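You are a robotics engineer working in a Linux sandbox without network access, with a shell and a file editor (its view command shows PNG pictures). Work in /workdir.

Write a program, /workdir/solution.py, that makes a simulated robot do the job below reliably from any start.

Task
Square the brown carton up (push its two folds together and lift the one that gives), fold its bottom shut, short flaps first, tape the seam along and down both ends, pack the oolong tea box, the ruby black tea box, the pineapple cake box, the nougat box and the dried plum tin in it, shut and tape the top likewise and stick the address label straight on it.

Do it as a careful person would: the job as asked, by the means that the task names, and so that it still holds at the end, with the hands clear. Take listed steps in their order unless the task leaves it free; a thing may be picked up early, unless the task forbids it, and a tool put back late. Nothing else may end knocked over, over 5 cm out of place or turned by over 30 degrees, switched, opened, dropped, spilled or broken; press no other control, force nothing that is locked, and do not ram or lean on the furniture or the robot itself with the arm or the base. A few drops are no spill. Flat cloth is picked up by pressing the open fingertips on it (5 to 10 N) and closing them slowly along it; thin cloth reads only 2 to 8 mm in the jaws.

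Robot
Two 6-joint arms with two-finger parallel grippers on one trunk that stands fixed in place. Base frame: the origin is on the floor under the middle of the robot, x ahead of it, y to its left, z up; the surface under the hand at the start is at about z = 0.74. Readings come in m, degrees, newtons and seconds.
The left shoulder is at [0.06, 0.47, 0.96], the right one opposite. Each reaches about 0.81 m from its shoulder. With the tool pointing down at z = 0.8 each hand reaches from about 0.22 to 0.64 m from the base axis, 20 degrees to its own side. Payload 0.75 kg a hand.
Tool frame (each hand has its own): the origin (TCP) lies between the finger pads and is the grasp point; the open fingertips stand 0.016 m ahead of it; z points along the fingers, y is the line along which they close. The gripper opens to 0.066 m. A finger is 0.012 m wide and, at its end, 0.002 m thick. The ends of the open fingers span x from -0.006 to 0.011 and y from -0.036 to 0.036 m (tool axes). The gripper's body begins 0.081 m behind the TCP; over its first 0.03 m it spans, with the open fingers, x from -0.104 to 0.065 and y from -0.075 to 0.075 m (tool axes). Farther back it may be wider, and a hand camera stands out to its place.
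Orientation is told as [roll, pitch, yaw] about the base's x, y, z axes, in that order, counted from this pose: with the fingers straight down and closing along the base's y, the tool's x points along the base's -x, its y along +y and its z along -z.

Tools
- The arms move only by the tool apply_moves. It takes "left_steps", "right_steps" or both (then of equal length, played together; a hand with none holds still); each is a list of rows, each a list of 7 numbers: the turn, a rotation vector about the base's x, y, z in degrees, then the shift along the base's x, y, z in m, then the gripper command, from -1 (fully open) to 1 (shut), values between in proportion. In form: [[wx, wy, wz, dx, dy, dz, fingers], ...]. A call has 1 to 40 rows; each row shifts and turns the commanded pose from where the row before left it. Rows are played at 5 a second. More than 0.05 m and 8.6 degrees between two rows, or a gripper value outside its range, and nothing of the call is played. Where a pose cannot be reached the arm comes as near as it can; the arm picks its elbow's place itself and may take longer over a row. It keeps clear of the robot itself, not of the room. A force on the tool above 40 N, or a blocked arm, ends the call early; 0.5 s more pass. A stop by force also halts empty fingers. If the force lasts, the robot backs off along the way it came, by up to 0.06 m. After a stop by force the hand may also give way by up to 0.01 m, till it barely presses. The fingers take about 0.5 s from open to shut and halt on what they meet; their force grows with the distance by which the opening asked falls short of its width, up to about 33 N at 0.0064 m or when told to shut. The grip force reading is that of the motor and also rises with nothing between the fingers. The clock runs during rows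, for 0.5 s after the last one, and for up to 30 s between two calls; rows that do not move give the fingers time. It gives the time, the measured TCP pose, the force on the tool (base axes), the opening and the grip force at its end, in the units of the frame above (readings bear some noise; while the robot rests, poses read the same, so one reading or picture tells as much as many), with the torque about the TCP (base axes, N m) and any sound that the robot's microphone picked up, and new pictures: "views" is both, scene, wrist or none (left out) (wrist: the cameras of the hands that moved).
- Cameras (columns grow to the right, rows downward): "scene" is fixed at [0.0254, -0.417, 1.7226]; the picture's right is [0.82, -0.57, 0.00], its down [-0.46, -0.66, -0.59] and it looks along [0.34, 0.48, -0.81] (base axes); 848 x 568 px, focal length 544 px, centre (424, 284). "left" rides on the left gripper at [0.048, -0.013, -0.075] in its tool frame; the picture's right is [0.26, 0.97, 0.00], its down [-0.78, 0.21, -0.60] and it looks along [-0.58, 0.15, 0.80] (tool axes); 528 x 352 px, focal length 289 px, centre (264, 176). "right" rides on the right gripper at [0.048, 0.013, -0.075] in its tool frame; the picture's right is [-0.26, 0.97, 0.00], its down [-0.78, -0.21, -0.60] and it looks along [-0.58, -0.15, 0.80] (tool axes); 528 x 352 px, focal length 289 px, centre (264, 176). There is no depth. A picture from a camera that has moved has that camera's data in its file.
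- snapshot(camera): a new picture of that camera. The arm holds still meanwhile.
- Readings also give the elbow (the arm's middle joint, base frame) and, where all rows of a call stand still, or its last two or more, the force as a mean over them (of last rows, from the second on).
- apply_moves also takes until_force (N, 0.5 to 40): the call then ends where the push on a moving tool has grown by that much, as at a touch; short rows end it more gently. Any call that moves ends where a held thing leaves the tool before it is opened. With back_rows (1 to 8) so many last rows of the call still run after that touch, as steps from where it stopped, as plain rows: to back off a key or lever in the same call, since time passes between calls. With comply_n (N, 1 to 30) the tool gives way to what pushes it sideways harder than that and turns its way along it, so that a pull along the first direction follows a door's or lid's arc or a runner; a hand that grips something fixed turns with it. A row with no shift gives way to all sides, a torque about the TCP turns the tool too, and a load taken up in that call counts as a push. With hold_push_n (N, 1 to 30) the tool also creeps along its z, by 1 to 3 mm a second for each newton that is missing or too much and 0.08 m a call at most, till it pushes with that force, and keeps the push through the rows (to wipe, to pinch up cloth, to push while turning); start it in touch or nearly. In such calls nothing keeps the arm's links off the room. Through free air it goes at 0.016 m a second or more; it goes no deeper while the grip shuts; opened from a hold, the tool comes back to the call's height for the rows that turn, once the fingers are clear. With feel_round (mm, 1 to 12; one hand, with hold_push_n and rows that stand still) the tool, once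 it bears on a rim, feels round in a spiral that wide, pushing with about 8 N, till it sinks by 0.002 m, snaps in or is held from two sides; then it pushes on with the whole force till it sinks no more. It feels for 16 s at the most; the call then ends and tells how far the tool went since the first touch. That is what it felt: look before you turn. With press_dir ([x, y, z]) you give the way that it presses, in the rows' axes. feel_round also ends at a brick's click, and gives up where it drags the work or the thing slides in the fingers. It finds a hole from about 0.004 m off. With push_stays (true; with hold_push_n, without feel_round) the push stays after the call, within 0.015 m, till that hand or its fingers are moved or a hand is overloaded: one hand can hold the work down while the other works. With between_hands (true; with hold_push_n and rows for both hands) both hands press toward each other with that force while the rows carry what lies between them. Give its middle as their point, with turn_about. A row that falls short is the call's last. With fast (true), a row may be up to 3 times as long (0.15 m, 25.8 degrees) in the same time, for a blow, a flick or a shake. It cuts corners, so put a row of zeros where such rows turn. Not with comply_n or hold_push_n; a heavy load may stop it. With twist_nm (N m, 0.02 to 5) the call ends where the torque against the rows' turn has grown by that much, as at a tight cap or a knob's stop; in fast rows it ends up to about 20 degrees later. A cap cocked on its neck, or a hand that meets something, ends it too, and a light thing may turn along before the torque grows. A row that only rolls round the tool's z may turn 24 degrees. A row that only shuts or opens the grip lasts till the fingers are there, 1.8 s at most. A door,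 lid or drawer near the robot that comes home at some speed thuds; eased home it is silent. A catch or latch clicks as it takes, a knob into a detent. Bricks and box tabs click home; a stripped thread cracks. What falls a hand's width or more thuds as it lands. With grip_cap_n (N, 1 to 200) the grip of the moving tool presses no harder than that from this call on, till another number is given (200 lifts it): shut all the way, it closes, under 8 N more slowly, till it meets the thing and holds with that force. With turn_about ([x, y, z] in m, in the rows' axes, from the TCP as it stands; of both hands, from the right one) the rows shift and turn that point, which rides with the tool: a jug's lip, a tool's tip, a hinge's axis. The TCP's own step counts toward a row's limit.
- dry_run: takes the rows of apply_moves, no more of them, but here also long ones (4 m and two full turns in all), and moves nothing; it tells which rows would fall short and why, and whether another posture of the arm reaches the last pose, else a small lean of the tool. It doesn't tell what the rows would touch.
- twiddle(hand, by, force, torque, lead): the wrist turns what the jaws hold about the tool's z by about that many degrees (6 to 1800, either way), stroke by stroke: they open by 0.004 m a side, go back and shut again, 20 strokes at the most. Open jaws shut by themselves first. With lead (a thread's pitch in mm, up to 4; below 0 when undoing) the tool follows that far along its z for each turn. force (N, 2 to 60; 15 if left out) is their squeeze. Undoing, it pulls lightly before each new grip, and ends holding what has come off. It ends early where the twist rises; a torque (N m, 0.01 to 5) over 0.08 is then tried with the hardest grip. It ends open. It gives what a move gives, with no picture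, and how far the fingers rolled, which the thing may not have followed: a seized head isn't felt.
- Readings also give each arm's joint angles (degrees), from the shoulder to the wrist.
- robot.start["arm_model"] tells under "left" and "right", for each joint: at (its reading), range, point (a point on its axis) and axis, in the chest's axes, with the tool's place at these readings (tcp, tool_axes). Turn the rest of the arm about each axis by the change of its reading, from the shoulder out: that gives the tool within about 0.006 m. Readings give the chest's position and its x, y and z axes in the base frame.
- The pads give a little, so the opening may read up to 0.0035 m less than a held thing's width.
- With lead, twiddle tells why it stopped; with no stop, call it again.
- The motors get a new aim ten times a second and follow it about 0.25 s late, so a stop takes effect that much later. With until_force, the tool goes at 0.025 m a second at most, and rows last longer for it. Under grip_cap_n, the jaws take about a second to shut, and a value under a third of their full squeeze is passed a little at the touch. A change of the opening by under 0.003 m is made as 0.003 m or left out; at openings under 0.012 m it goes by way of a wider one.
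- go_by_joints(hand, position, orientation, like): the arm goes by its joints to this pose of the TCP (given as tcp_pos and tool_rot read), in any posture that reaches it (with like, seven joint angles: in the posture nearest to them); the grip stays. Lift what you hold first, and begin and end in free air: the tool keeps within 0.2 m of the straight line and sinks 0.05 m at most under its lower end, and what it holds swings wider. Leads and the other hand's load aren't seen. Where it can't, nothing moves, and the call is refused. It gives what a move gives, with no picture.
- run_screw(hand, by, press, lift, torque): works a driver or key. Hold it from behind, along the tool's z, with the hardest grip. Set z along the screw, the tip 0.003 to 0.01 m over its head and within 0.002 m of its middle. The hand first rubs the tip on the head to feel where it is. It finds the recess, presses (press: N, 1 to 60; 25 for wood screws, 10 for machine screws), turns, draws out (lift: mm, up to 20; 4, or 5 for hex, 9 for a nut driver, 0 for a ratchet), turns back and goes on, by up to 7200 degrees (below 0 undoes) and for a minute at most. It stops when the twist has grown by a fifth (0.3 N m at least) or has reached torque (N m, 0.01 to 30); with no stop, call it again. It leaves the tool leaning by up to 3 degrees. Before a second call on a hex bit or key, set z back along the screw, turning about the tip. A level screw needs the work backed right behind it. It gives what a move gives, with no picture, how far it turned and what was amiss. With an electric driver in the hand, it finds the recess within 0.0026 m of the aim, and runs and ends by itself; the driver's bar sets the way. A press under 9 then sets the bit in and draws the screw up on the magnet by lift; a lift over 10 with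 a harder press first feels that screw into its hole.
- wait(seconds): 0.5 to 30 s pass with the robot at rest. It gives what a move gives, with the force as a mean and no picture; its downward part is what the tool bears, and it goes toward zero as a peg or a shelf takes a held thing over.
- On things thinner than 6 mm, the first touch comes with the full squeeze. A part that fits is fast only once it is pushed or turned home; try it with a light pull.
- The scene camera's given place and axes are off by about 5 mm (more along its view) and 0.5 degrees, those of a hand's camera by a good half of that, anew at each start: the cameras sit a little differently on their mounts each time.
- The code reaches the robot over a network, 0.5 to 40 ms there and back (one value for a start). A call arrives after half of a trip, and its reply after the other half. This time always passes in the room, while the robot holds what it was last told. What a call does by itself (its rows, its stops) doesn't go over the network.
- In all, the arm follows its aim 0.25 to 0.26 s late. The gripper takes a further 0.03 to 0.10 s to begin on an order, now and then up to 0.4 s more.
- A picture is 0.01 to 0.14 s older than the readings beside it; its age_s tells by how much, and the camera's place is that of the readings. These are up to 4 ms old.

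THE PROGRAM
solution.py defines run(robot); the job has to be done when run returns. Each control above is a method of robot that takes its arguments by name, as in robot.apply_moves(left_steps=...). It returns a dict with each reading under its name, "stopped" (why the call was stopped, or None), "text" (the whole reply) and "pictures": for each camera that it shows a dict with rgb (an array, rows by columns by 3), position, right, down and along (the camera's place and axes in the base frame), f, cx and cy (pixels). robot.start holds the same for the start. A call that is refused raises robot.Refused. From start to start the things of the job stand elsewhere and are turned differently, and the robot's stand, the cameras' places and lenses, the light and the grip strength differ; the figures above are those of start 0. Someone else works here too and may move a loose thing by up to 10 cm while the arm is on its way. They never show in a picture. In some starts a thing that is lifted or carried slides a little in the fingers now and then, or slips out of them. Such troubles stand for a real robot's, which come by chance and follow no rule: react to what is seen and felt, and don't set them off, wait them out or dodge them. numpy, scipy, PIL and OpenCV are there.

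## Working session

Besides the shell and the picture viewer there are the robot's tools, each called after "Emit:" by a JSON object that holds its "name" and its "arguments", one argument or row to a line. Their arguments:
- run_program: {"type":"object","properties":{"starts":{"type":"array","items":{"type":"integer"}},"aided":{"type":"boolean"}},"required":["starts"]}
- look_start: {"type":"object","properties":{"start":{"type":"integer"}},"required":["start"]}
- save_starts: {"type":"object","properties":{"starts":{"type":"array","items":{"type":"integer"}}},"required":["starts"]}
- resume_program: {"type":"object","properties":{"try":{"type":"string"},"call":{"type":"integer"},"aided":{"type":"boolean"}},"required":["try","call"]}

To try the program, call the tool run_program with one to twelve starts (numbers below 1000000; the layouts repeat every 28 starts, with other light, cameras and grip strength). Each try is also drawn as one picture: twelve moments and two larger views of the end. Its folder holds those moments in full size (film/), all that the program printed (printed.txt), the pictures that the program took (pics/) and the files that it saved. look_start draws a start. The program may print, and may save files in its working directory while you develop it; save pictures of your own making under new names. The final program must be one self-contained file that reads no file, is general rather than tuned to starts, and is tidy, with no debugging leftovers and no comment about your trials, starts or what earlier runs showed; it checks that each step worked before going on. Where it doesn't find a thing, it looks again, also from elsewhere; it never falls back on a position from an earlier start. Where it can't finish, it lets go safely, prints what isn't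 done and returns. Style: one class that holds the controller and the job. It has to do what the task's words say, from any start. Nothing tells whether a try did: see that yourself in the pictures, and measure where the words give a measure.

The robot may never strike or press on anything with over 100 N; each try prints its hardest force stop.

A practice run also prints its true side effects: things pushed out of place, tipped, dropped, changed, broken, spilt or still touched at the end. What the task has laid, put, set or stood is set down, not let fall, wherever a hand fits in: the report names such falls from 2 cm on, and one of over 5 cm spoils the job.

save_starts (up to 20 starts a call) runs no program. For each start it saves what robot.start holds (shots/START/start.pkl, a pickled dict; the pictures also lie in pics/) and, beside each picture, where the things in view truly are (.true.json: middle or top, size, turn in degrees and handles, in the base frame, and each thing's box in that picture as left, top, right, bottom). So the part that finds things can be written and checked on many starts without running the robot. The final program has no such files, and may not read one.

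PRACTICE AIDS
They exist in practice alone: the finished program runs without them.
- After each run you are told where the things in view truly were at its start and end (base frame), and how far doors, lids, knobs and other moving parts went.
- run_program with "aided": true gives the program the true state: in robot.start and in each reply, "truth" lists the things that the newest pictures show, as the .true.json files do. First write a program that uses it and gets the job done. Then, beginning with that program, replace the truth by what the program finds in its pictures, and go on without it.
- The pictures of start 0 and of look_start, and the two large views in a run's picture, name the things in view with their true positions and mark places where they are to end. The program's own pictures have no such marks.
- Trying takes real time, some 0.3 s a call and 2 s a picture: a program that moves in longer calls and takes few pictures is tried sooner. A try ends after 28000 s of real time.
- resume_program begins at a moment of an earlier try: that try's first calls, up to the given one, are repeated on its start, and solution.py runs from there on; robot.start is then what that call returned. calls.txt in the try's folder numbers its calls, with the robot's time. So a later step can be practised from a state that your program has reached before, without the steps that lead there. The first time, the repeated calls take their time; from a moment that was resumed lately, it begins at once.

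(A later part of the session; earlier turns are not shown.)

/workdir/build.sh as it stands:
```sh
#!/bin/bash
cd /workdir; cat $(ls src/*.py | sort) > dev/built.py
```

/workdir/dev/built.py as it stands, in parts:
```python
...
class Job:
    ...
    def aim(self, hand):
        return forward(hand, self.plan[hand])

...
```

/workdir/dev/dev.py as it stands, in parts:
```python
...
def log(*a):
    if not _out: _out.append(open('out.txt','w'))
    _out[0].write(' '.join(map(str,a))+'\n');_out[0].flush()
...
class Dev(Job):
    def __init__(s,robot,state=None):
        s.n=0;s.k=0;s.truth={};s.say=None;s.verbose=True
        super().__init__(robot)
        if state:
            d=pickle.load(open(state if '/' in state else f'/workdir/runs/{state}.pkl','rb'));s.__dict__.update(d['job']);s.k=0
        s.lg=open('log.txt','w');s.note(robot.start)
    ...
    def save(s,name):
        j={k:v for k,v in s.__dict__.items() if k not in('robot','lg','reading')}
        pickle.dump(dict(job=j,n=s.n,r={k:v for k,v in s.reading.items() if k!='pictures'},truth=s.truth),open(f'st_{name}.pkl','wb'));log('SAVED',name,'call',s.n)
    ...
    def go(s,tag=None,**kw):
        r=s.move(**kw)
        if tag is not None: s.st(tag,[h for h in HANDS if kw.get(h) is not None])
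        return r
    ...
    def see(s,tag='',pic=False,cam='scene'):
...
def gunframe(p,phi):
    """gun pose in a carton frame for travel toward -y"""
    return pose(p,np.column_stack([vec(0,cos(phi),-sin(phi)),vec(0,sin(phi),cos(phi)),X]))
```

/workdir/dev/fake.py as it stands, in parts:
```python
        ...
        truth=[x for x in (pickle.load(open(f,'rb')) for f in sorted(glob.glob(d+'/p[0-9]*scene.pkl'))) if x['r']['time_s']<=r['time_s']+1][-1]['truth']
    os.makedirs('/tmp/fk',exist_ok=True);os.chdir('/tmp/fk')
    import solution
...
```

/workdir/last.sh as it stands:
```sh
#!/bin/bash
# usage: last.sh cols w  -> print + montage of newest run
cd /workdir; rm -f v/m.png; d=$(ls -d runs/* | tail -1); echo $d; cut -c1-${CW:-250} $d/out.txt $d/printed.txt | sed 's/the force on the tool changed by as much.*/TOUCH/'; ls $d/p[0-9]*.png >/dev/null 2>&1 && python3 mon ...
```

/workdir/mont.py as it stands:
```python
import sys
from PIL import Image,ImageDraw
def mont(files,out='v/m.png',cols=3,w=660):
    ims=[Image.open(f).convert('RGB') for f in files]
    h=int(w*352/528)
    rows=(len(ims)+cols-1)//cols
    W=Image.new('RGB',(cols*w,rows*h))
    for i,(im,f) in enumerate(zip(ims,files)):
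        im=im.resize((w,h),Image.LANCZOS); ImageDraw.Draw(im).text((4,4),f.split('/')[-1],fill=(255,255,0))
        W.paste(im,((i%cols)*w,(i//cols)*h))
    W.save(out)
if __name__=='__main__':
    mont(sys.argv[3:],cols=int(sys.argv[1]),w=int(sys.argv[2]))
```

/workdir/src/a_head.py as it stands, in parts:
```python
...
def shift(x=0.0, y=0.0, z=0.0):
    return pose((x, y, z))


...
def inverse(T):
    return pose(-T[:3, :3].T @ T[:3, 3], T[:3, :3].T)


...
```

```bash
cd /workdir && cat src/a_head.py && cat src/c_ctl.py && ls src dev
```

```text
"""Erects a flat carton, tapes its bottom, packs it, tapes its top and labels it."""
import re

import cv2
import numpy as np
from scipy.optimize import least_squares
from scipy.spatial.transform import Rotation

HANDS = ("left", "right")
SIDE = {"left": 1, "right": -1}
X, Y, Z = np.eye(3)
TABLE = 0.74

# Arm: link lengths, joint ranges, and the lag of its soft joints (degrees).
UPPER_ARM = np.array([0.06, 0.0, 0.3])
FOREARM = 0.3
HAND = 0.1998
STRETCH = 0.597
LOW = np.array([-175.0, -104, 2, -175, -105, -175])
HIGH = np.array([175.0, 70, 178, 175, 126, 175])
FRICTION = np.array([0.22, 0.43, 0.50, 0.32, 0.25, 0.27])
FRICTION_PER_NM = np.array([0, 0.085, 0, 0, 0, 0])
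SAG_PER_NM = np.array([0, 0.17, 0.09, 0.53, 0.47, 0])
OPEN = 0.066


class Trouble(Exception):
    """A step did not work out."""


def vec(*values):
    return np.array(values, float)


def unit(v):
    v = np.asarray(v, float)
    return v / np.linalg.norm(v, axis=-1, keepdims=True)


def sin(degrees):
    return np.sin(np.radians(degrees))


def cos(degrees):
    return np.cos(np.radians(degrees))


def wrap(degrees, period=360):
    return (degrees + period / 2) % period - period / 2


def pose(position=(0, 0, 0), axes=None):
    T = np.eye(4)
    T[:3, 3] = position
    if axes is not None:
        T[:3, :3] = axes
    return T


def shift(x=0.0, y=0.0, z=0.0):
    return pose((x, y, z))


def turn(axis, degrees):
    x, y, z = axis
    K = np.array([[0, -z, y], [z, 0, -x], [-y, x, 0]])
    return pose(axes=np.eye(3) + sin(degrees) * K + (1 - cos(degrees)) * K @ K)


def turn_about(point, axis, degrees):
    return pose(point) @ turn(axis, degrees) @ pose(-np.asarray(point))


def inverse(T):
    return pose(-T[:3, :3].T @ T[:3, 3], T[:3, :3].T)


def apply(T, points):
    return np.asarray(points, float) @ T[:3, :3].T + T[:3, 3]


def yaw_of(T):
    return np.degrees(np.arctan2(T[1, 0], T[0, 0]))


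def difference(A, B):
    """Turn (rotation vector, degrees) and shift that lead from pose A to pose B."""
    rotation = Rotation.from_matrix(B[:3, :3] @ A[:3, :3].T).as_rotvec(degrees=True)
    return np.r_[rotation, B[:3, 3] - A[:3, 3]]


def advanced(A, step):
    return pose(A[:3, 3] + step[3:], Rotation.from_rotvec(step[:3], degrees=True).as_matrix() @ A[:3, :3])


def tool(point, along, camera, depth=0.0):
    """Hand pose with the fingers pointing `along`, the camera's side toward `camera`,
    and the point `depth` ahead of the TCP at `point`."""
    z = unit(along)
    y = unit(np.cross(z, camera))
    return pose(np.asarray(point) - depth * z, np.column_stack([np.cross(y, z), y, z]))


def tip(point, along, camera):
    return tool(point, along, camera, 0.016)


DOWN = tool((0, 0, 0), -Z, -X)


def links(hand, q):
    """TCP pose, and each joint's axis and a point on it."""
    shoulder = shift(0.06, 0.47 * SIDE[hand], 0.96) @ turn(Z, q[0])
    elbow = shoulder @ turn(Y, q[1]) @ pose(UPPER_ARM) @ turn(Y, q[2])
    wrist = elbow @ shift(z=FOREARM) @ turn(Z, q[3])
    tcp = wrist @ turn(Y, q[4]) @ turn(Z, q[5]) @ shift(z=HAND)
    axes = np.array([Z, shoulder[:3, 1], shoulder[:3, 1], elbow[:3, 2], wrist[:3, 1], tcp[:3, 2]])
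    return tcp, axes, np.array([T[:3, 3] for T in (shoulder, shoulder, elbow, wrist, wrist, wrist)])


def forward(hand, q):
    return links(hand, q)[0]


def postures(hand, T):
    """The two wrist postures for a TCP pose, and how much nearer it is than full stretch."""
    w = T[:3, 3] - HAND * T[:3, 2] - (0.06, 0.47 * SIDE[hand], 0.96)
    upper = np.linalg.norm(UPPER_ARM)
    crank = np.degrees(np.arctan2(UPPER_ARM[0], UPPER_ARM[2]))
    bend = np.degrees(np.arccos(np.clip((w @ w - upper ** 2 - FOREARM ** 2) / (2 * upper * FOREARM), -1, 1)))
    lift = np.degrees(np.arctan2(np.hypot(w[0], w[1]), w[2])
                      - np.arctan2(FOREARM * sin(bend), upper + FOREARM * cos(bend)))
    arm = [np.degrees(np.arctan2(w[1], w[0])), lift - crank, bend + crank]
    M = inverse(turn(Z, arm[0]) @ turn(Y, lift + bend)) @ T
    a, b, c = np.degrees([np.arctan2(M[1, 2], M[0, 2]), np.arccos(np.clip(M[2, 2], -1, 1)),
                          np.arctan2(M[2, 1], -M[2, 0])])
    return [vec(*arm, a, b, c), vec(*arm, wrap(a + 180), -b, wrap(c + 180))], STRETCH - np.linalg.norm(w)


def follow(hand, q, path):
    """Joint angles along closely spaced poses, and the least room that the joints keep (degrees)."""
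    angles, room = [], 90.0
    for T in path:
        options, slack = postures(hand, T)
        q = min((q + wrap(o - q) for o in options), key=lambda o: np.abs(o - q).sum())
        room = min(room, (q - LOW).min(), (HIGH - q).min(), slack * 1000)
        angles.append(q)
    return angles, room


def subdivide(start, goals, step=0.02, angle=5.0):
    path = []
    for goal in goals:
        d = difference(start, goal)
        n = int(max(np.linalg.norm(d[:3]) / angle, np.linalg.norm(d[3:]) / step)) + 1
        path += [advanced(start, d * k / n) for k in range(1, n + 1)]
        start = goal
    return path


def gravity_torques(hand, q):
    tcp, axes, points = links(hand, q)
    masses = [(1, (points[1] + points[2]) / 2, 0.8), (2, (points[2] + points[3]) / 2, 0.8),
              (4, apply(tcp, (0, 0, -0.16)), 0.4), (5, apply(tcp, (-0.012, 0, -0.105)), 0.6)]
    return sum((np.cross(at - points, -9.8 * kg * Z) * axes).sum(1) * (np.arange(6) <= last)
               for last, at, kg in masses)


class Job:
    """The controller and the job. Poses are true ones; the joints' zero errors are taken out here."""

    def __init__(self, robot):
        self.robot = robot
        self.reading = robot.start
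        self.zero = {hand: np.zeros(6) for hand in HANDS}
        self.trim = {hand: np.zeros(6) for hand in HANDS}
        self.heading = {hand: np.zeros(6) for hand in HANDS}
        self.opening = {hand: OPEN for hand in HANDS}
        self.sent = {hand: self.read_pose(hand) for hand in HANDS}
        self.plan = {hand: self.joints(hand) for hand in HANDS}

    # ------------------------------------------------------------------ motion

    def call(self, name, **arguments):
        reply = getattr(self.robot, name)(**arguments)
        if "time_s" in reply:
            self.reading = reply
        return reply

    @staticmethod
    def joint_signs(hand):
        return vec(-1, 1, 1, -1, 1, -1) if hand == "left" else np.ones(6)

    def read_pose(self, hand):
        rotation = Rotation.from_euler("xyz", self.reading[hand + "_tool_rot"], degrees=True)
        return pose(self.reading[hand + "_tcp_pos"], rotation.as_matrix() @ DOWN[:3, :3])

    def joints(self, hand):
        rough = np.delete(self.reading[hand + "_joint angles"], 2) * self.joint_signs(hand)
        fine = follow(hand, rough, [self.read_pose(hand)])[0][0]
        return (fine if np.abs(fine - rough).max() < 1 else rough) + self.zero[hand]

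    def where(self, hand):
        return forward(hand, self.joints(hand))

    def aim(self, hand):
        return forward(hand, self.plan[hand])

    def width(self, hand):
        return self.reading[hand + "_gripper_width"]

    def command(self, hand, q, previous):
        """The pose to ask for so that the soft, rubbing joints come to rest at the angles q."""
        moving = np.abs(q - previous) > 0.01
        self.heading[hand] = np.where(moving, np.sign(q - previous), self.heading[hand])
        torque = gravity_torques(hand, q)
        lead = self.heading[hand] * (FRICTION + FRICTION_PER_NM * np.abs(torque)) - SAG_PER_NM * torque
        return forward(hand, q - self.zero[hand] + lead + self.trim[hand])

    def move(self, left=None, right=None, speed=0.12, spin=30.0, dwell=0, **options):
        """Takes the hands through their poses in step. Returns why it stopped, or None."""
        goals = {hand: [g] if isinstance(g, np.ndarray) else list(g)
                 for hand, g in zip(HANDS, (left, right)) if g is not None}
        paths = {hand: [self.aim(hand)] for hand in goals}
        for leg in range(max(map(len, goals.values()))):
            starts = {hand: path[-1] for hand, path in paths.items()}
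            steps = {hand: difference(starts[hand], g[min(leg, len(g) - 1)]) for hand, g in goals.items()}
            seconds = max(max(np.linalg.norm(s[:3]) / spin, np.linalg.norm(s[3:]) / speed) for s in steps.values())
            n = int(5 * seconds) + 1
            for hand, path in paths.items():
                path += [advanced(starts[hand], steps[hand] * k / n) for k in range(1, n + 1)]
        angles = {}
        for hand, path in paths.items():
            angles[hand], room = follow(hand, self.plan[hand], path[1:])
            if room < -3:
                raise Trouble(f"the {hand} hand cannot reach")
            angles[hand] += angles[hand][-1:] * dwell
        return self.play(angles, **options)

    def play(self, angles, **options):
        """Plays joint angles as rows, splitting what is too long for one row."""
        marks = {hand: [(self.sent[hand], self.plan[hand])] for hand in angles}
        for row in zip(*angles.values()):
            row = dict(zip(angles, row))
            starts = {hand: marks[hand][-1] for hand in row}
            steps = {hand: difference(starts[hand][0], self.command(hand, q, starts[hand][1]))
                     for hand, q in row.items()}
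            n = 1 + int(max(max(np.linalg.norm(s[:3]) / 8.4, np.linalg.norm(s[3:]) / 0.049) for s in steps.values()))
            for hand, q in row.items():
                marks[hand] += [(advanced(starts[hand][0], steps[hand] * k / n), q) for k in range(1, n + 1)]
        for first in range(0, len(next(iter(marks.values()))) - 1, 40):
            parts = {hand: m[first:first + 41] for hand, m in marks.items()}
            rows = {hand + "_steps": [[*difference(a[0], b[0]).tolist(), 1 - 2 * self.opening[hand] / OPEN]
                                      for a, b in zip(part, part[1:])] for hand, part in parts.items()}
            reply = self.call("apply_moves", **rows, **options)
            short = [hand for hand in parts if f"{hand} hand out of reach" in reply["text"]]
            for hand, part in parts.items():
                self.sent[hand], self.plan[hand] = part[-1]
                if reply["stopped"] or hand in short:
                    self.rejoin(hand, [mark[0] for mark in part], reply["stopped"] or "")
            if reply["stopped"] or short:
                return reply["stopped"] or "out of reach"
        return None

    def rejoin(self, hand, commands, why):
        """After a call that ended early, takes up the pose that the robot now holds as its command."""
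        self.plan[hand] = self.joints(hand)
        self.sent[hand] = self.read_pose(hand)
        row = re.search(r"row (\d+)", why)
        if row and "row's line" in why:
            last = min(int(row.group(1)), len(commands) - 1)
            line = subdivide(commands[max(last - 3, 0)], commands[max(last - 2, 1):last + 1], 0.0005)
            self.sent[hand] = min(line, key=lambda T: np.linalg.norm(T[:3, 3] - self.sent[hand][:3, 3]))

    def settle(self, *hands, within=0.002):
        """Trims the commands until hands in free air rest where they are meant to."""
        for _ in range(3):
            off = [hand for hand in hands if np.linalg.norm(difference(self.where(hand), self.aim(hand))[3:]) > within]
            if not off:
                return
            for hand in off:
                error = np.clip(self.plan[hand] - self.joints(hand), -2, 2)
                lagging = (error * self.heading[hand] >= 0) | (np.abs(error) < 0.1)
                self.trim[hand] = self.trim[hand] + np.where(lagging, error, 0.5 * error)
                self.heading[hand] = np.where(lagging, self.heading[hand], np.sign(error))
            self.play({hand: [self.plan[hand]] for hand in off})

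    def jaws(self, left=None, right=None, **options):
        openings = {hand: o for hand, o in zip(HANDS, (left, right)) if o is not None}
        self.opening.update(openings)
        self.play({hand: [self.plan[hand]] * 3 for hand in openings}, **options)

    def swing(self, hand, q):
        """Goes by the joints to the angles q."""
        self.trim[hand] = np.zeros(6)
        goal = self.command(hand, q, self.plan[hand])
        euler = Rotation.from_matrix(goal[:3, :3] @ DOWN[:3, :3].T).as_euler("xyz", degrees=True)
        self.call("go_by_joints", hand=hand, position=goal[:3, 3].tolist(), orientation=euler.tolist(),
                  like=np.insert(q * self.joint_signs(hand), 2, 0).tolist())
        self.sent[hand], self.plan[hand] = goal, q

dev:
__pycache__
built.py
dev.py
errfit.py
fake.py
grip_view.py
lib.py
rect.py
sfm.py
sfm_036.pkl

src:
a_head.py
c_ctl.py
```

```bash
cd /workdir && sed -i "s#state if '/' in state else#state if state[0]=='/' else#" dev/dev.py && sed -i "s#os.makedirs('/tmp/fk',exist_ok=True);os.chdir('/tmp/fk')#os.makedirs('/tmp/fk',exist_ok=True);os.chdir('/tmp/fk');open('out.txt','w').close()#" dev/fake.py && cat solution.py && ./build.sh && python3 dev/fake.py 034 210
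```

```text
import sys; sys.path.insert(0,'/workdir/dev')
from dev import *
def run(robot):
    b=Dev(robot,'034_start0/conv');b.see();B=b.B=b.box();H=.916
    at=lambda z:B@tip((0,.06,z),(0,-cos(28),-sin(28)),-Z)
    b.go('up',left=shift(0,.03,.06)@b.aim('left'));b.opening['left']=OPEN
    b.reach('left',at(1.0),[at(.9)]);b.settle('left');b.st('settled');b.pic('left')
    for z in (.96,.94,.92,.905):
        b.go(f'z{z}',left=at(z),speed=.03);b.see()
    b.see(pic=True);b.save('held')
    G=lambda y,z,phi:B@gunframe((0,y,z),phi)@inverse(b.gin)
    b.go('over',right=[G(-.22,.98,70),G(-.1,.98,50),G(0,.965,50)]);b.settle('right');b.see(pic=True);b.pic('right')
    b.go('over',right=G(0,.945,50),speed=.03);b.see()
    b.go('touch',right=G(0,.925,50),speed=.03);b.see();b.save('touch')
    A=G(0,.915,50)
    for i in range(4):
        b.go('roll',right=B@shift(y=-.03*i)@inverse(B)@A,speed=.025);b.see(pic=i>0)
    b.pic('left');b.pic('right');b.save('rolled')
[212] 369s up l:(417,115,1034) q(-27,9,114,81,-50,-15) m55 
[213] 369s reach l:(387,5,999) q(-40,20,93,107,-46,-83) m50 
[216] 369s settled l:(387,15,1018) q(-40,20,93,107,-46,-83) m50 r:(416,-344,1097) q(23,-8,94,-6,77,23) m49 
[218] 369s z0.96 l:(389,13,957) q(-40,24,96,101,-45,-75) m46 
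[220] 369s z0.94 l:(389,13,937) q(-40,26,97,98,-44,-70) m44 
[222] 369s z0.92 l:(389,13,917) q(-40,28,98,95,-44,-66) m42 
[224] 369s z0.905 l:(389,13,902) q(-40,30,99,93,-44,-63) m40 
SAVED held call 226
[227] 369s over r:(374,-189,1174) q(31,-8,87,26,70,37) m56 
[233] 369s over r:(367,-192,1158) q(31,-8,91,26,67,35) m59 
[235] 369s touch r:(367,-192,1138) q(31,-9,95,27,63,33) m63 
SAVED touch call 236
[237] 369s roll r:(368,-192,1128) q(31,-9,97,28,61,32) m65 
[239] 369s roll r:(367,-224,1126) q(26,-12,100,30,64,27) m62 
[241] 369s roll r:(366,-253,1125) q(20,-14,103,32,67,22) m59 
[243] 369s roll r:(365,-283,1124) q(15,-16,104,34,70,17) m56 
SAVED rolled call 246
```

View /workdir/start0/pics/000_scene.png

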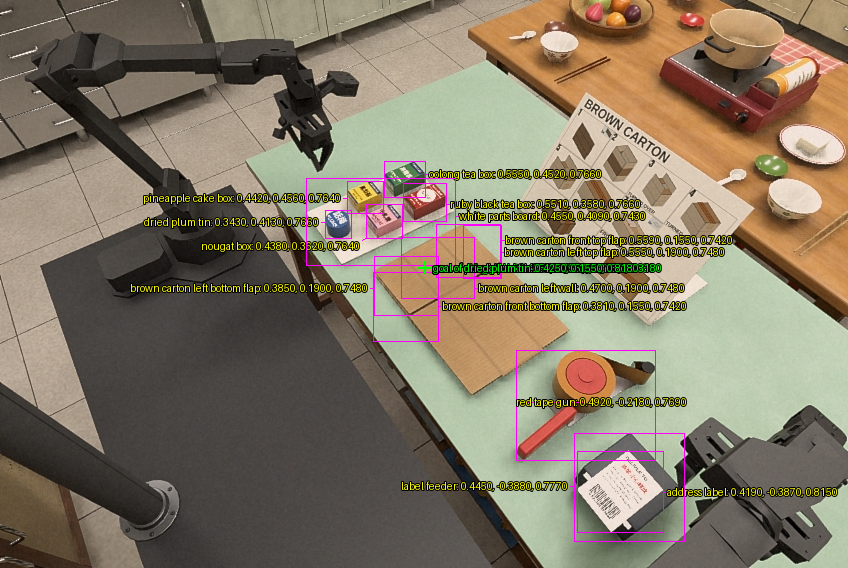

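Emit:
{"name": "resume_program", "arguments": {
  "try": "034_start0",
  "call": 210,
  "aided": true
}}

```text
start 0: the program ran to its end; ended at 393 s after 31 calls; force stops 0; side effects: parcel back bottom is still touched; parcel front bottom is still touched; parcel gun is still touched; picture: runs/037_start0/film.png
truly, at the start (base frame, m): brown carton middle [0.47, 0.155, 0.742], turned -90.0 degrees; oolong tea box middle [0.555, 0.452, 0.766], turned -92.0 degrees; brown carton inside top [0.425, 0.155, 0.818], turned -90.0 degrees; ruby black tea box middle [0.551, 0.358, 0.766], turned -92.0 degrees; pineapple cake box middle [0.442, 0.456, 0.764], turned -92.0 degrees; nougat box middle [0.438, 0.362, 0.764], turned -92.0 degrees; dried plum tin middle [0.343, 0.413, 0.766], turned -92.0 degrees; address label middle [0.419, -0.387, 0.815], turned -91.0 degrees; label feeder middle [0.445, -0.388, 0.777], turned -91.0 degrees; white parts board middle [0.455, 0.409, 0.743], turned -92.0 degrees; brown carton left bottom flap middle [0.385, 0.19, 0.748], turned to 0.0 degrees (shut 90.0, open 0.0); brown carton front bottom flap middle [0.381, 0.155, 0.742], turned to 0.0 degrees (shut 90.0, open 0.0); brown carton left wall middle [0.47, 0.19, 0.748], turned to 2.0 degrees (shut 90.0, open 0.0); red tape gun middle [0.492, -0.218, 0.769], turned 3.0 degrees; brown carton left top flap middle [0.555, 0.19, 0.748], turned to 0.0 degrees (shut 90.0, open 0.0); brown carton front top flap middle [0.559, 0.155, 0.742], turned to 0.0 degrees (shut 90.0, open 0.0)
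truly, at the end (base frame, m): brown carton middle [0.307, -0.06, 0.866], turned -92.0 degrees; oolong tea box middle [0.555, 0.452, 0.766], turned -92.0 degrees; brown carton inside top [0.384, -0.062, 0.911], turned -92.0 degrees; ruby black tea box middle [0.551, 0.358, 0.766], turned -92.0 degrees; pineapple cake box middle [0.442, 0.456, 0.764], turned -92.0 degrees; nougat box middle [0.438, 0.362, 0.764], turned -92.0 degrees; dried plum tin middle [0.343, 0.413, 0.766], turned -92.0 degrees; address label middle [0.419, -0.387, 0.815], turned -91.0 degrees; brown carton left bottom flap middle [0.386, 0.012, 0.913], turned to 90.0 degrees (shut 90.0, open 0.0); brown carton left wall middle [0.387, 0.05, 0.866], turned to 90.0 degrees (shut 90.0, open 0.0); brown carton back bottom flap middle [0.423, -0.063, 0.917], turned to 90.3 degrees (shut 90.0, open 0.0); brown carton front bottom flap middle [0.346, -0.061, 0.917], turned to 90.3 degrees (shut 90.0, open 0.0); red tape gun middle [0.377, -0.2, 1.067], turned 88.0 degrees; brown carton back wall middle [0.461, -0.064, 0.866], turned to 90.0 degrees (shut 90.0, open 0.0); brown carton right bottom flap middle [0.382, -0.135, 0.913], turned to 90.0 degrees (shut 90.0, open 0.0); brown carton front top flap middle [0.308, -0.06, 0.778], turned to 1.4 degrees (shut 90.0, open 0.0)
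truly, parts that move: brown carton left bottom flap turns from 90 (shut) to 0 (open) degrees: 0 at the start, 0 to 90 on the way, 90 at the end; brown carton front bottom flap turns from 90 (shut) to 0 (open) degrees: 0 at the start, 0 to 90.3 on the way, 90.3 at the end; brown carton left wall turns from 90 (shut) to 0 (open) degrees: 2 at the start, 2 to 90.1 on the way, 90 at the end; brown carton left top flap turns from 90 (shut) to 0 (open) degrees: 0 at the start, 0 to 0 on the way, 0 at the end; brown carton front top flap turns from 90 (shut) to 0 (open) degrees: 0 at the start, 0 to 1.6 on the way, 1.4 at the end; brown carton back bottom flap turns from 90 (shut) to 0 (open) degrees: 39.7 at the start, 39.7 to 90.3 on the way, 90.3 at the end; brown carton back wall turns from 90 (shut) to 0 (open) degrees: 89.9 at the start, 89.9 to 90 on the way, 90 at the end; brown carton right bottom flap turns from 90 (shut) to 0 (open) degrees: 85.9 at the start, 85.9 to 90 on the way, 90 at the end
```

```bash
cd /workdir && ./last.sh 3 620
```

```text
runs/037_start0
       Kbf=40 fbf=38 lbf=86 rbf=86 C(307,-60,866) y-92 t90 GUN (460,-369,860) phi=89 bank=8 skew=-3 | b=-10 p=-0.3 in(33,-30,238)
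[212] 370s up l:(416,115,1027) e(0,-2,-1) r(0,0,0) F(0,0,-3) w26 
[213] 372s reach l:(386,11,1008) e(0,0,1) r(0,0,0) F(-5,4,0) w66 
[213] 372s settled l:(386,11,1008) e(0,0,1) r(0,0,0) F(-5,4,0) w66 r:(416,-344,1097) e(0,-1,0) r(0,0,0) F(-1,0,-5) w22 
[215] 374s z0.96 l:(385,10,974) e(-1,-1,7) r(-1,0,0) F(0,0,6) w66 
       Kbf=52 fbf=49 lbf=87 rbf=87 C(307,-60,866) y-92 t90 GUN (87,-303,860) phi=89 bank=8 skew=-5 | b=-10 p=-0.3 in(33,-30,238)
[217] 375s z0.94 l:(386,9,961) e(0,-2,14) r(-1,-1,0) F(1,0,10) w66 
       Kbf=63 fbf=61 lbf=88 rbf=88 C(308,-60,866) y-92 t90 GUN (87,-303,860) phi=89 bank=8 skew=-5 | b=-10 p=-0.3 in(33,-30,238)
[219] 377s z0.92 l:(388,8,946) e(1,-3,19) r(-2,-1,0) F(1,0,13) w66 
       Kbf=78 fbf=78 lbf=89 rbf=89 C(307,-60,866) y-92 t90 GUN (87,-303,860) phi=89 bank=8 skew=-5 | b=-10 p=-0.3 in(32,-30,238)
[221] 378s z0.905 l:(389,6,937) e(2,-5,24) r(-3,-1,1) F(1,-1,15) w66 
       Kbf=90 fbf=90 lbf=90 rbf=90 C(307,-60,866) y-92 t90 GUN (87,-303,860) phi=89 bank=8 skew=-5 | b=-10 p=-0.3 in(32,-30,238)
       Kbf=90 fbf=90 lbf=90 rbf=90 C(307,-60,866) y-92 t90 GUN (87,-303,860) phi=89 bank=8 skew=-5 | b=-10 p=-0.3 in(32,-30,238)
SAVED held call 223
[224] 382s over r:(372,-194,1167) e(2,0,-1) r(0,-1,-1) F(-4,-2,-6) w22 
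       Kbf=90 fbf=90 lbf=90 rbf=90 C(307,-60,866) y-92 t90 GUN (-5,-3,961) phi=51 bank=-2 skew=1 | b=-11 p=-1.2 in(40,-36,237)
[228] 384s over r:(373,-194,1145) e(1,-1,-4) r(0,0,0) F(5,4,-1) w22 
       Kbf=90 fbf=90 lbf=90 rbf=90 C(307,-60,866) y-92 t90 GUN (1,-1,941) phi=50 bank=-0 skew=0 | b=-11 p=-1.0 in(40,-35,236)
[230] 385s touch r:(371,-192,1131) e(-1,2,3) r(1,0,0) F(5,2,2) w22 
       Kbf=90 fbf=90 lbf=90 rbf=90 C(307,-60,866) y-92 t90 GUN (1,6,930) phi=49 bank=-0 skew=1 | b=-11 p=-0.6 in(39,-34,237)
SAVED touch call 231
  [232] !! heard: rip
[232] 386s roll r:(372,-191,1126) e(-1,2,7) r(2,0,-1) F(2,0,7) w22 
       Kbf=90 fbf=90 lbf=90 rbf=90 C(307,-60,866) y-92 t90 GUN (1,14,929) phi=47 bank=0 skew=1 | b=-11 p=0.7 in(40,-28,238)
  [234] !! heard: rip
[234] 388s roll r:(370,-222,1127) e(-2,1,8) r(1,0,-1) F(5,3,2) w22 
       Kbf=90 fbf=90 lbf=90 rbf=90 C(307,-60,866) y-92 t90 GUN (0,-18,930) phi=47 bank=1 skew=-1 | b=-11 p=1.4 in(40,-26,238)
  [236] !! heard: rip
[236] 390s roll r:(369,-251,1126) e(-2,2,7) r(2,0,0) F(3,3,2) w22 
       Kbf=90 fbf=90 lbf=90 rbf=90 C(307,-60,866) y-92 t90 GUN (2,-47,929) phi=47 bank=1 skew=-0 | b=-11 p=1.0 in(38,-28,238)
  [238] !! heard: rip
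[238] 392s roll r:(366,-281,1125) e(-3,3,7) r(2,0,0) F(3,2,1) w22 
       Kbf=90 fbf=90 lbf=90 rbf=90 C(307,-60,866) y-92 t90 GUN (-1,-75,930) phi=46 bank=1 skew=-1 | b=-11 p=1.2 in(38,-27,238)
SAVED rolled call 241
```

View /workdir/v/m.png

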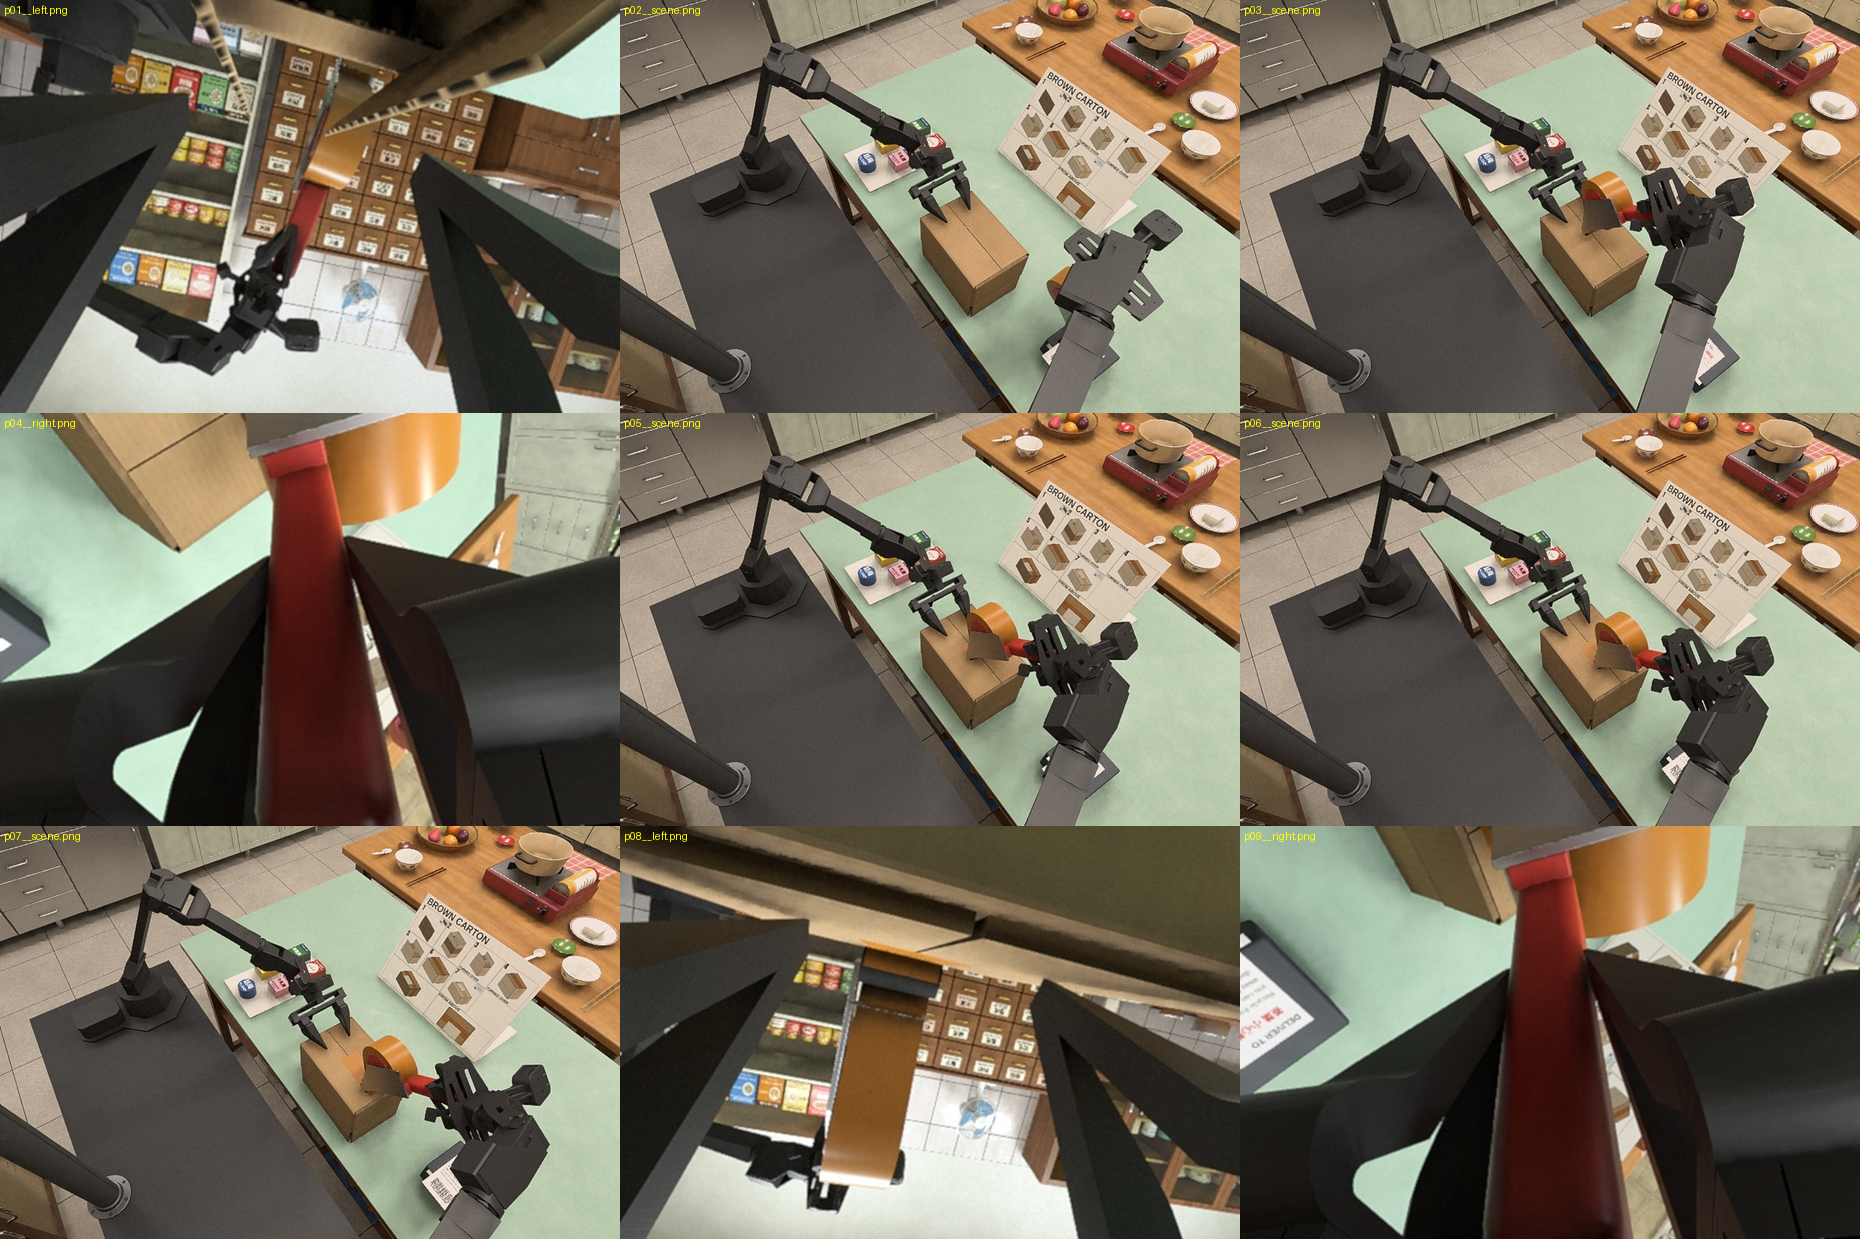

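```bash
cd /workdir && cat crop.py && python3 - <<'E'
from PIL import Image
a=Image.open('runs/037_start0/p07__scene.png').crop((380,220,640,450)).resize((1040,920),Image.LANCZOS)
b=Image.open('runs/037_start0/p08__left.png').rotate(180).resize((1056,704),Image.LANCZOS)
m=Image.new('RGB',(2096,920));m.paste(a,(0,0));m.paste(b,(1040,0));m.save('v/c.png')
E
grep -A3 "232 apply" runs/037_start0/log.txt | cut -c1-600
```

```text
import sys,glob
from PIL import Image,ImageDraw
x0,y0,x1,y1,sc,cols=map(int,sys.argv[1:7]);fs=sys.argv[7:]
ims=[Image.open(f).crop((x0,y0,x1,y1)).resize(((x1-x0)*sc,(y1-y0)*sc),Image.LANCZOS) for f in fs]
w,h=ims[0].size;M=Image.new('RGB',(w*cols,h*((len(ims)+cols-1)//cols)))
for i,(im,f) in enumerate(zip(ims,fs)):
    ImageDraw.Draw(im).text((3,3),f.split('/')[-1],fill=(255,255,0));M.paste(im,(w*(i%cols),h*(i//cols)))
M.save('/workdir/v/m.png')
--- 232 apply_moves {}
time_s: 386.3
left_tcp_pos: [0.4001, 0.0117, 0.9312]
left_tool_rot: [2.3, -64.1, -91.0]
```

View /workdir/v/c.png

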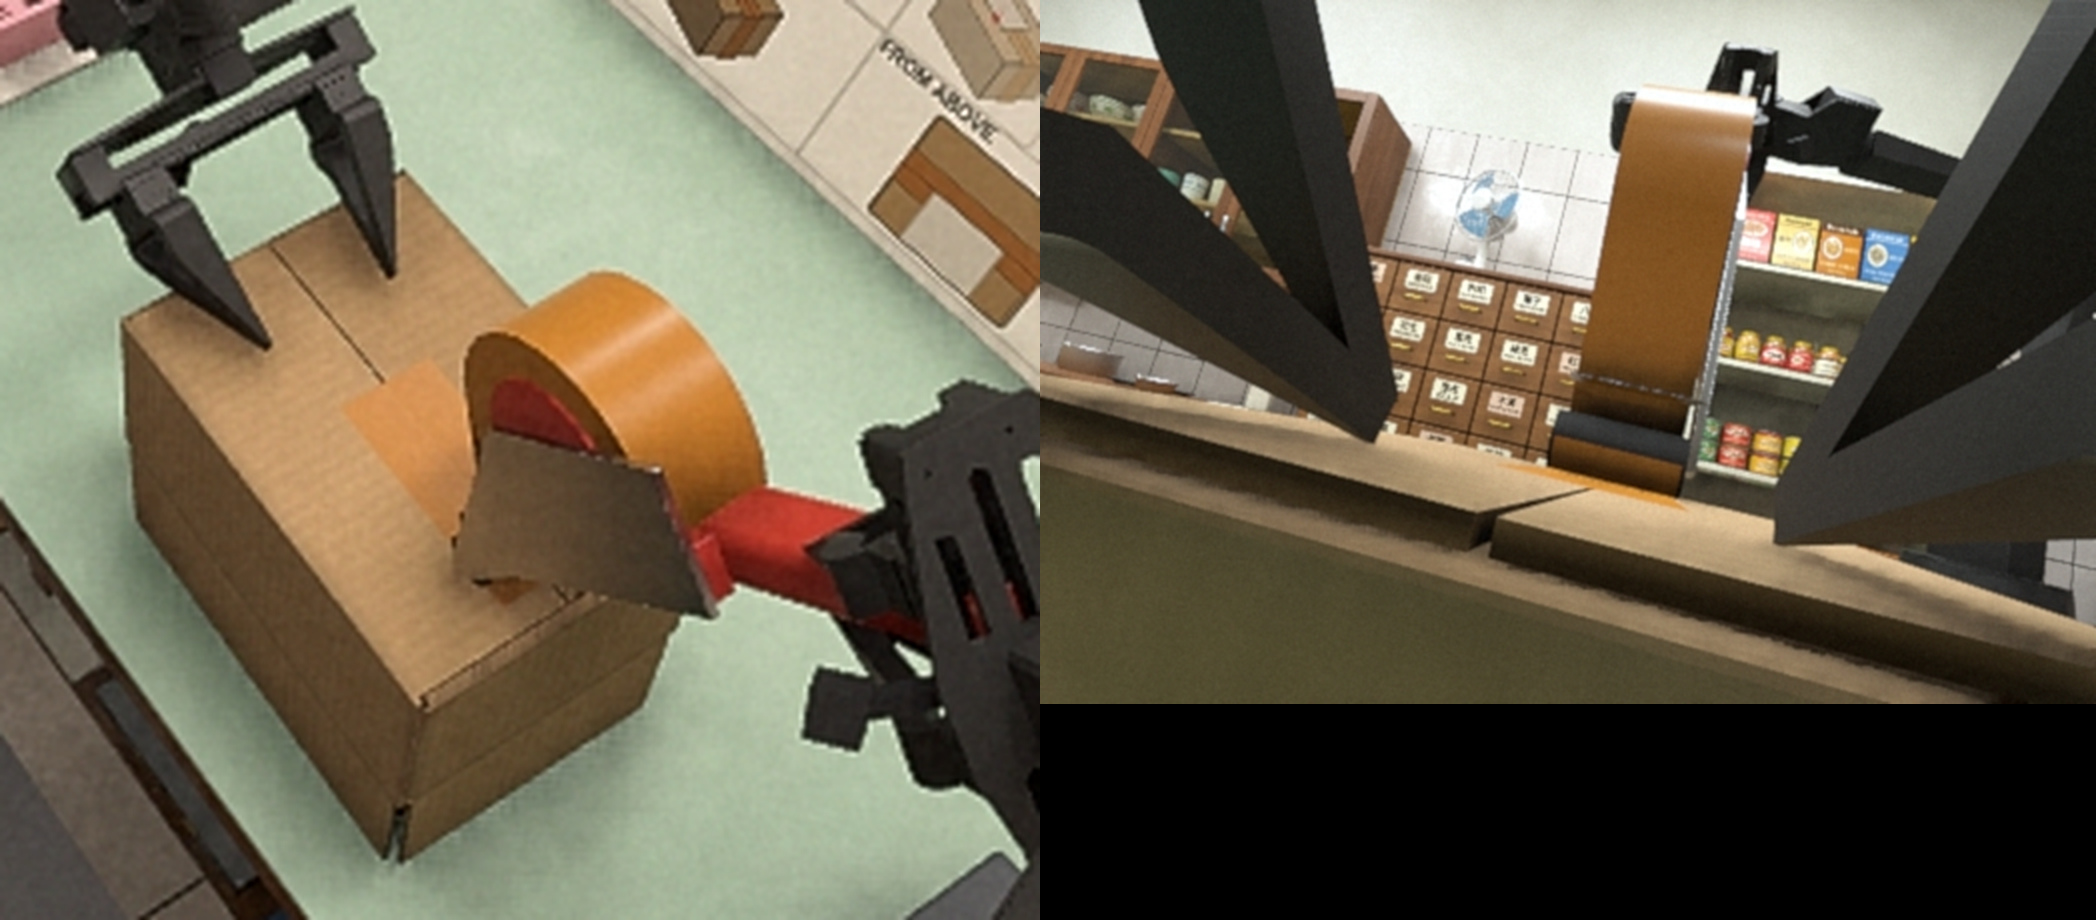

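```bash
cd /workdir && cat > solution.py <<'E'
import sys; sys.path.insert(0,'/workdir/dev')
from dev import *
def run(robot):
    b=Dev(robot,'037_start0/st_rolled');b.see();B=b.B
    gin=b.gin.copy()
    G=lambda y,z,phi:B@gunframe((0,y,z),phi)@inverse(gin)
    b.go('edge',right=G(-.108,.92,42),speed=.025);b.see(pic=True)
    b.go('corner',right=G(-.118,.916,40),speed=.02);b.see()
    b.go('corner',right=G(-.121,.905,40),speed=.02);b.see(pic=True)
    b.go('down',right=G(-.121,.88,40),speed=.02);b.see()
    b.go('down',right=G(-.121,.86,40),speed=.02);b.see(pic=True);b.save('down')
    for phi in (50,57,64,71):
        b.go(f'phi{phi}',right=G(-.122,.86,phi),spin=10);b.see(pic=True)
    b.save('tilt')
    b.go('away',right=G(-.15,.86,64),speed=.02);b.see(pic=True)
    b.go('away',right=G(-.2,.88,60),speed=.04);b.see(pic=True)
    b.go('left up',left=shift(z=.06)@b.aim('left'),speed=.04);b.see(pic=True);b.save('free')
    log([k for k in b.truth])
E
python3 dev/fake.py 037 241
```

```text
[243] 392s edge r:(363,-324,1111) q(0,-18,113,47,74,0) m52 
[245] 392s corner r:(367,-340,1093) q(-4,-18,115,50,76,-6) m50 
[247] 392s corner r:(368,-343,1083) q(-5,-18,117,50,75,-8) m51 
[249] 392s down r:(368,-343,1057) q(-5,-17,121,52,71,-12) m55 
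[251] 392s down r:(368,-344,1037) q(-5,-15,124,53,69,-16) m54 
SAVED down call 252
[253] 392s phi50 r:(371,-309,1067) q(8,-17,116,39,66,3) m60 
[255] 392s phi57 r:(370,-283,1081) q(17,-16,109,27,66,17) m60 
[257] 392s phi64 r:(371,-256,1092) q(26,-12,102,17,69,29) m57 
[259] 392s phi71 r:(371,-227,1100) q(34,-7,93,7,74,38) m52 
SAVED tilt call 260
[261] 392s away r:(366,-286,1096) q(21,-14,104,18,71,24) m55 
[263] 392s away r:(362,-351,1109) q(5,-18,106,27,78,9) m48 
[265] 392s left up l:(388,5,1023) q(-40,23,96,102,-45,-76) m47 
SAVED free call 266
['brown carton', 'oolong tea box', 'brown carton inside', 'ruby black tea box', 'pineapple cake box', 'nougat box', 'dried plum tin', 'address label', 'brown carton left bottom flap', 'brown carton left wall', 'red tape gun', 'brown carton back bottom flap', 'brown carton front bottom flap', 'brown carton back wall', 'brown carton right bottom flap', 'brown carton back top flap', 'brown carton right wall', 'brown carton front top flap', 'brown carton right top flap']
```

Emit:
{"name": "resume_program", "arguments": {
  "try": "037_start0",
  "call": 241,
  "aided": true
}}

```text
start 0: the program ran to its end; ended at 417 s after 25 calls; force stops 0; side effects: parcel gun is still touched; picture: runs/038_start0/film.png
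truly, at the start (base frame, m): brown carton middle [0.47, 0.155, 0.742], turned -90.0 degrees; oolong tea box middle [0.555, 0.452, 0.766], turned -92.0 degrees; brown carton inside top [0.425, 0.155, 0.818], turned -90.0 degrees; ruby black tea box middle [0.551, 0.358, 0.766], turned -92.0 degrees; pineapple cake box middle [0.442, 0.456, 0.764], turned -92.0 degrees; nougat box middle [0.438, 0.362, 0.764], turned -92.0 degrees; dried plum tin middle [0.343, 0.413, 0.766], turned -92.0 degrees; address label middle [0.419, -0.387, 0.815], turned -91.0 degrees; label feeder middle [0.445, -0.388, 0.777], turned -91.0 degrees; white parts board middle [0.455, 0.409, 0.743], turned -92.0 degrees; brown carton left bottom flap middle [0.385, 0.19, 0.748], turned to 0.0 degrees (shut 90.0, open 0.0); brown carton front bottom flap middle [0.381, 0.155, 0.742], turned to 0.0 degrees (shut 90.0, open 0.0); brown carton left wall middle [0.47, 0.19, 0.748], turned to 2.0 degrees (shut 90.0, open 0.0); red tape gun middle [0.492, -0.218, 0.769], turned 3.0 degrees; brown carton left top flap middle [0.555, 0.19, 0.748], turned to 0.0 degrees (shut 90.0, open 0.0); brown carton front top flap middle [0.559, 0.155, 0.742], turned to 0.0 degrees (shut 90.0, open 0.0)
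truly, at the end (base frame, m): brown carton middle [0.318, -0.041, 0.866], turned -91.0 degrees; oolong tea box middle [0.555, 0.452, 0.766], turned -92.0 degrees; brown carton inside top [0.395, -0.043, 0.911], turned -91.0 degrees; ruby black tea box middle [0.551, 0.358, 0.766], turned -92.0 degrees; pineapple cake box middle [0.442, 0.456, 0.764], turned -92.0 degrees; nougat box middle [0.438, 0.362, 0.764], turned -92.0 degrees; dried plum tin middle [0.343, 0.413, 0.766], turned -92.0 degrees; address label middle [0.419, -0.387, 0.815], turned -91.0 degrees; brown carton left bottom flap middle [0.396, 0.031, 0.913], turned to 90.0 degrees (shut 90.0, open 0.0); brown carton front bottom flap middle [0.356, -0.042, 0.917], turned to 90.3 degrees (shut 90.0, open 0.0); brown carton back bottom flap middle [0.434, -0.043, 0.917], turned to 90.3 degrees (shut 90.0, open 0.0); brown carton left wall middle [0.397, 0.069, 0.866], turned to 90.0 degrees (shut 90.0, open 0.0); red tape gun middle [0.385, -0.298, 1.026], turned 73.0 degrees; brown carton right bottom flap middle [0.393, -0.116, 0.913], turned to 90.0 degrees (shut 90.0, open 0.0); brown carton back wall middle [0.472, -0.044, 0.866], turned to 90.0 degrees (shut 90.0, open 0.0); brown carton right wall middle [0.393, -0.154, 0.866], turned to 90.0 degrees (shut 90.0, open 0.0)
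truly, parts that move: brown carton left bottom flap turns from 90 (shut) to 0 (open) degrees: 0 at the start, 0 to 90 on the way, 90 at the end; brown carton front bottom flap turns from 90 (shut) to 0 (open) degrees: 0 at the start, 0 to 90.3 on the way, 90.3 at the end; brown carton left wall turns from 90 (shut) to 0 (open) degrees: 2 at the start, 2 to 90.1 on the way, 90 at the end; brown carton left top flap turns from 90 (shut) to 0 (open) degrees: 0 at the start, 0 to 0 on the way, 0 at the end; brown carton front top flap turns from 90 (shut) to 0 (open) degrees: 0 at the start, -17.7 to 1.4 on the way, -9.8 at the end; brown carton back bottom flap turns from 90 (shut) to 0 (open) degrees: 39.7 at the start, 39.7 to 90.3 on the way, 90.3 at the end; brown carton back wall turns from 90 (shut) to 0 (open) degrees: 89.9 at the start, 89.9 to 90 on the way, 90 at the end; brown carton right bottom flap turns from 90 (shut) to 0 (open) degrees: 85.9 at the start, 85.9 to 90.2 on the way, 90 at the end
```

```bash
cd /workdir && ./last.sh 3 620; d=$(ls -d runs/* | tail -1); python3 crop.py 400 240 660 460 2 4 $d/p*scene.png
```

```text
runs/038_start0
       Kbf=90 fbf=90 lbf=90 rbf=90 C(307,-60,866) y-92 t90 GUN (-1,-77,929) phi=47 bank=1 skew=-1 | b=-11 p=0.9 in(38,-28,238)
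[243] 395s edge r:(364,-326,1110) e(-1,2,6) r(1,-1,0) F(4,2,1) w22 
       Kbf=90 fbf=90 lbf=90 rbf=90 C(307,-60,866) y-92 t90 GUN (2,-102,930) phi=41 bank=0 skew=1 | b=-11 p=1.1 in(37,-27,238)
  [245] !! heard: rip
[245] 397s corner r:(365,-344,1102) e(0,0,7) r(1,0,-1) F(1,-2,3) w22 
       Kbf=90 fbf=90 lbf=90 rbf=90 C(307,-60,866) y-92 t90 GUN (4,-114,927) phi=39 bank=-0 skew=1 | b=-11 p=0.9 in(37,-28,238)
[247] 398s corner r:(367,-349,1097) e(2,-2,13) r(2,-1,-2) F(0,-9,12) w22 
       Kbf=90 fbf=90 lbf=90 rbf=90 C(309,-60,866) y-92 t90 GUN (4,-119,923) phi=38 bank=-1 skew=1 | b=-13 p=0.3 in(44,-31,236)
[249] 400s down r:(369,-352,1079) e(4,-5,21) r(3,-2,-3) F(-1,-15,18) w23 
       Kbf=90 fbf=90 lbf=90 rbf=90 C(311,-48,866) y-91 t90 GUN (9,-106,924) phi=32 bank=-0 skew=2 | b=-13 p=5.9 in(47,-9,236)
[251] 402s down r:(373,-351,1070) e(7,-4,32) r(5,-3,-5) F(-1,-17,26) w23 
       Kbf=90 fbf=90 ftf=-8 lbf=90 rbf=90 C(322,-42,866) y-91 t90 GUN (19,-99,923) phi=30 bank=1 skew=3 | b=-14 p=6.1 in(48,-7,236)
SAVED down call 252
[253] 404s phi50 r:(373,-321,1101) e(7,-7,37) r(4,-5,-4) F(1,-16,24) w23 
       Kbf=90 fbf=90 ftf=-12 lbf=90 rbf=90 C(328,-42,865) y-91 t90 GUN (25,-100,922) phi=41 bank=4 skew=2 | b=-13 p=5.7 in(46,-9,236)
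[255] 406s phi57 r:(368,-293,1116) e(1,-5,38) r(4,-5,-3) F(-7,-14,22) w23 
       Kbf=90 fbf=90 ftf=-18 lbf=90 rbf=90 C(335,-41,863) y-91 t90 GUN (32,-99,922) phi=48 bank=7 skew=3 | b=-9 p=6.1 in(30,-7,237)
[257] 407s phi64 r:(365,-262,1090) e(-3,-1,0) r(0,0,0) F(-4,-3,-7) w22 
       Kbf=90 fbf=90 ftf=-11 lbf=90 rbf=90 C(326,-41,865) y-91 t90 GUN (24,-145,861) phi=69 bank=6 skew=4 | b=-4 p=-4.6 in(9,-48,233)
[259] 409s phi71 r:(368,-234,1097) e(-1,-2,0) r(0,0,0) F(-4,-2,-7) w22 
       Kbf=90 fbf=90 ftf=-10 lbf=90 rbf=90 C(325,-41,866) y-91 t90 GUN (27,-146,863) phi=77 bank=7 skew=3 | b=-4 p=-4.6 in(8,-48,234)
SAVED tilt call 260
[261] 412s away r:(367,-289,1089) e(0,0,0) r(0,0,0) F(5,2,-1) w22 
       Kbf=90 fbf=90 ftf=-10 lbf=90 rbf=90 C(324,-41,866) y-91 t90 GUN (26,-171,860) phi=69 bank=6 skew=3 | b=-4 p=-4.3 in(9,-47,234)
  [263] !! heard: snap
[263] 415s away r:(363,-355,1103) e(-2,-1,-1) r(0,0,0) F(5,1,-4) w22 
       Kbf=90 fbf=90 ftf=-10 lbf=90 rbf=90 C(324,-41,866) y-91 t90 GUN (27,-221,877) phi=65 bank=6 skew=4 | b=-4 p=-4.4 in(7,-48,234)
[265] 417s left up l:(383,11,973) e(-3,-1,0) r(0,0,-1) F(0,0,-2) w66 
       Kbf=90 fbf=90 lbf=90 rbf=90 C(318,-41,866) y-91 t90 GUN (26,-220,878) phi=65 bank=6 skew=3 | b=-4 p=-4.1 in(7,-47,235)
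SAVED free call 266
['brown carton', 'oolong tea box', 'brown carton inside', 'ruby black tea box', 'pineapple cake box', 'nougat box', 'dried plum tin', 'address label', 'brown carton left bottom flap', 'brown carton left wall', 'red tape gun', 'brown carton back botto
```

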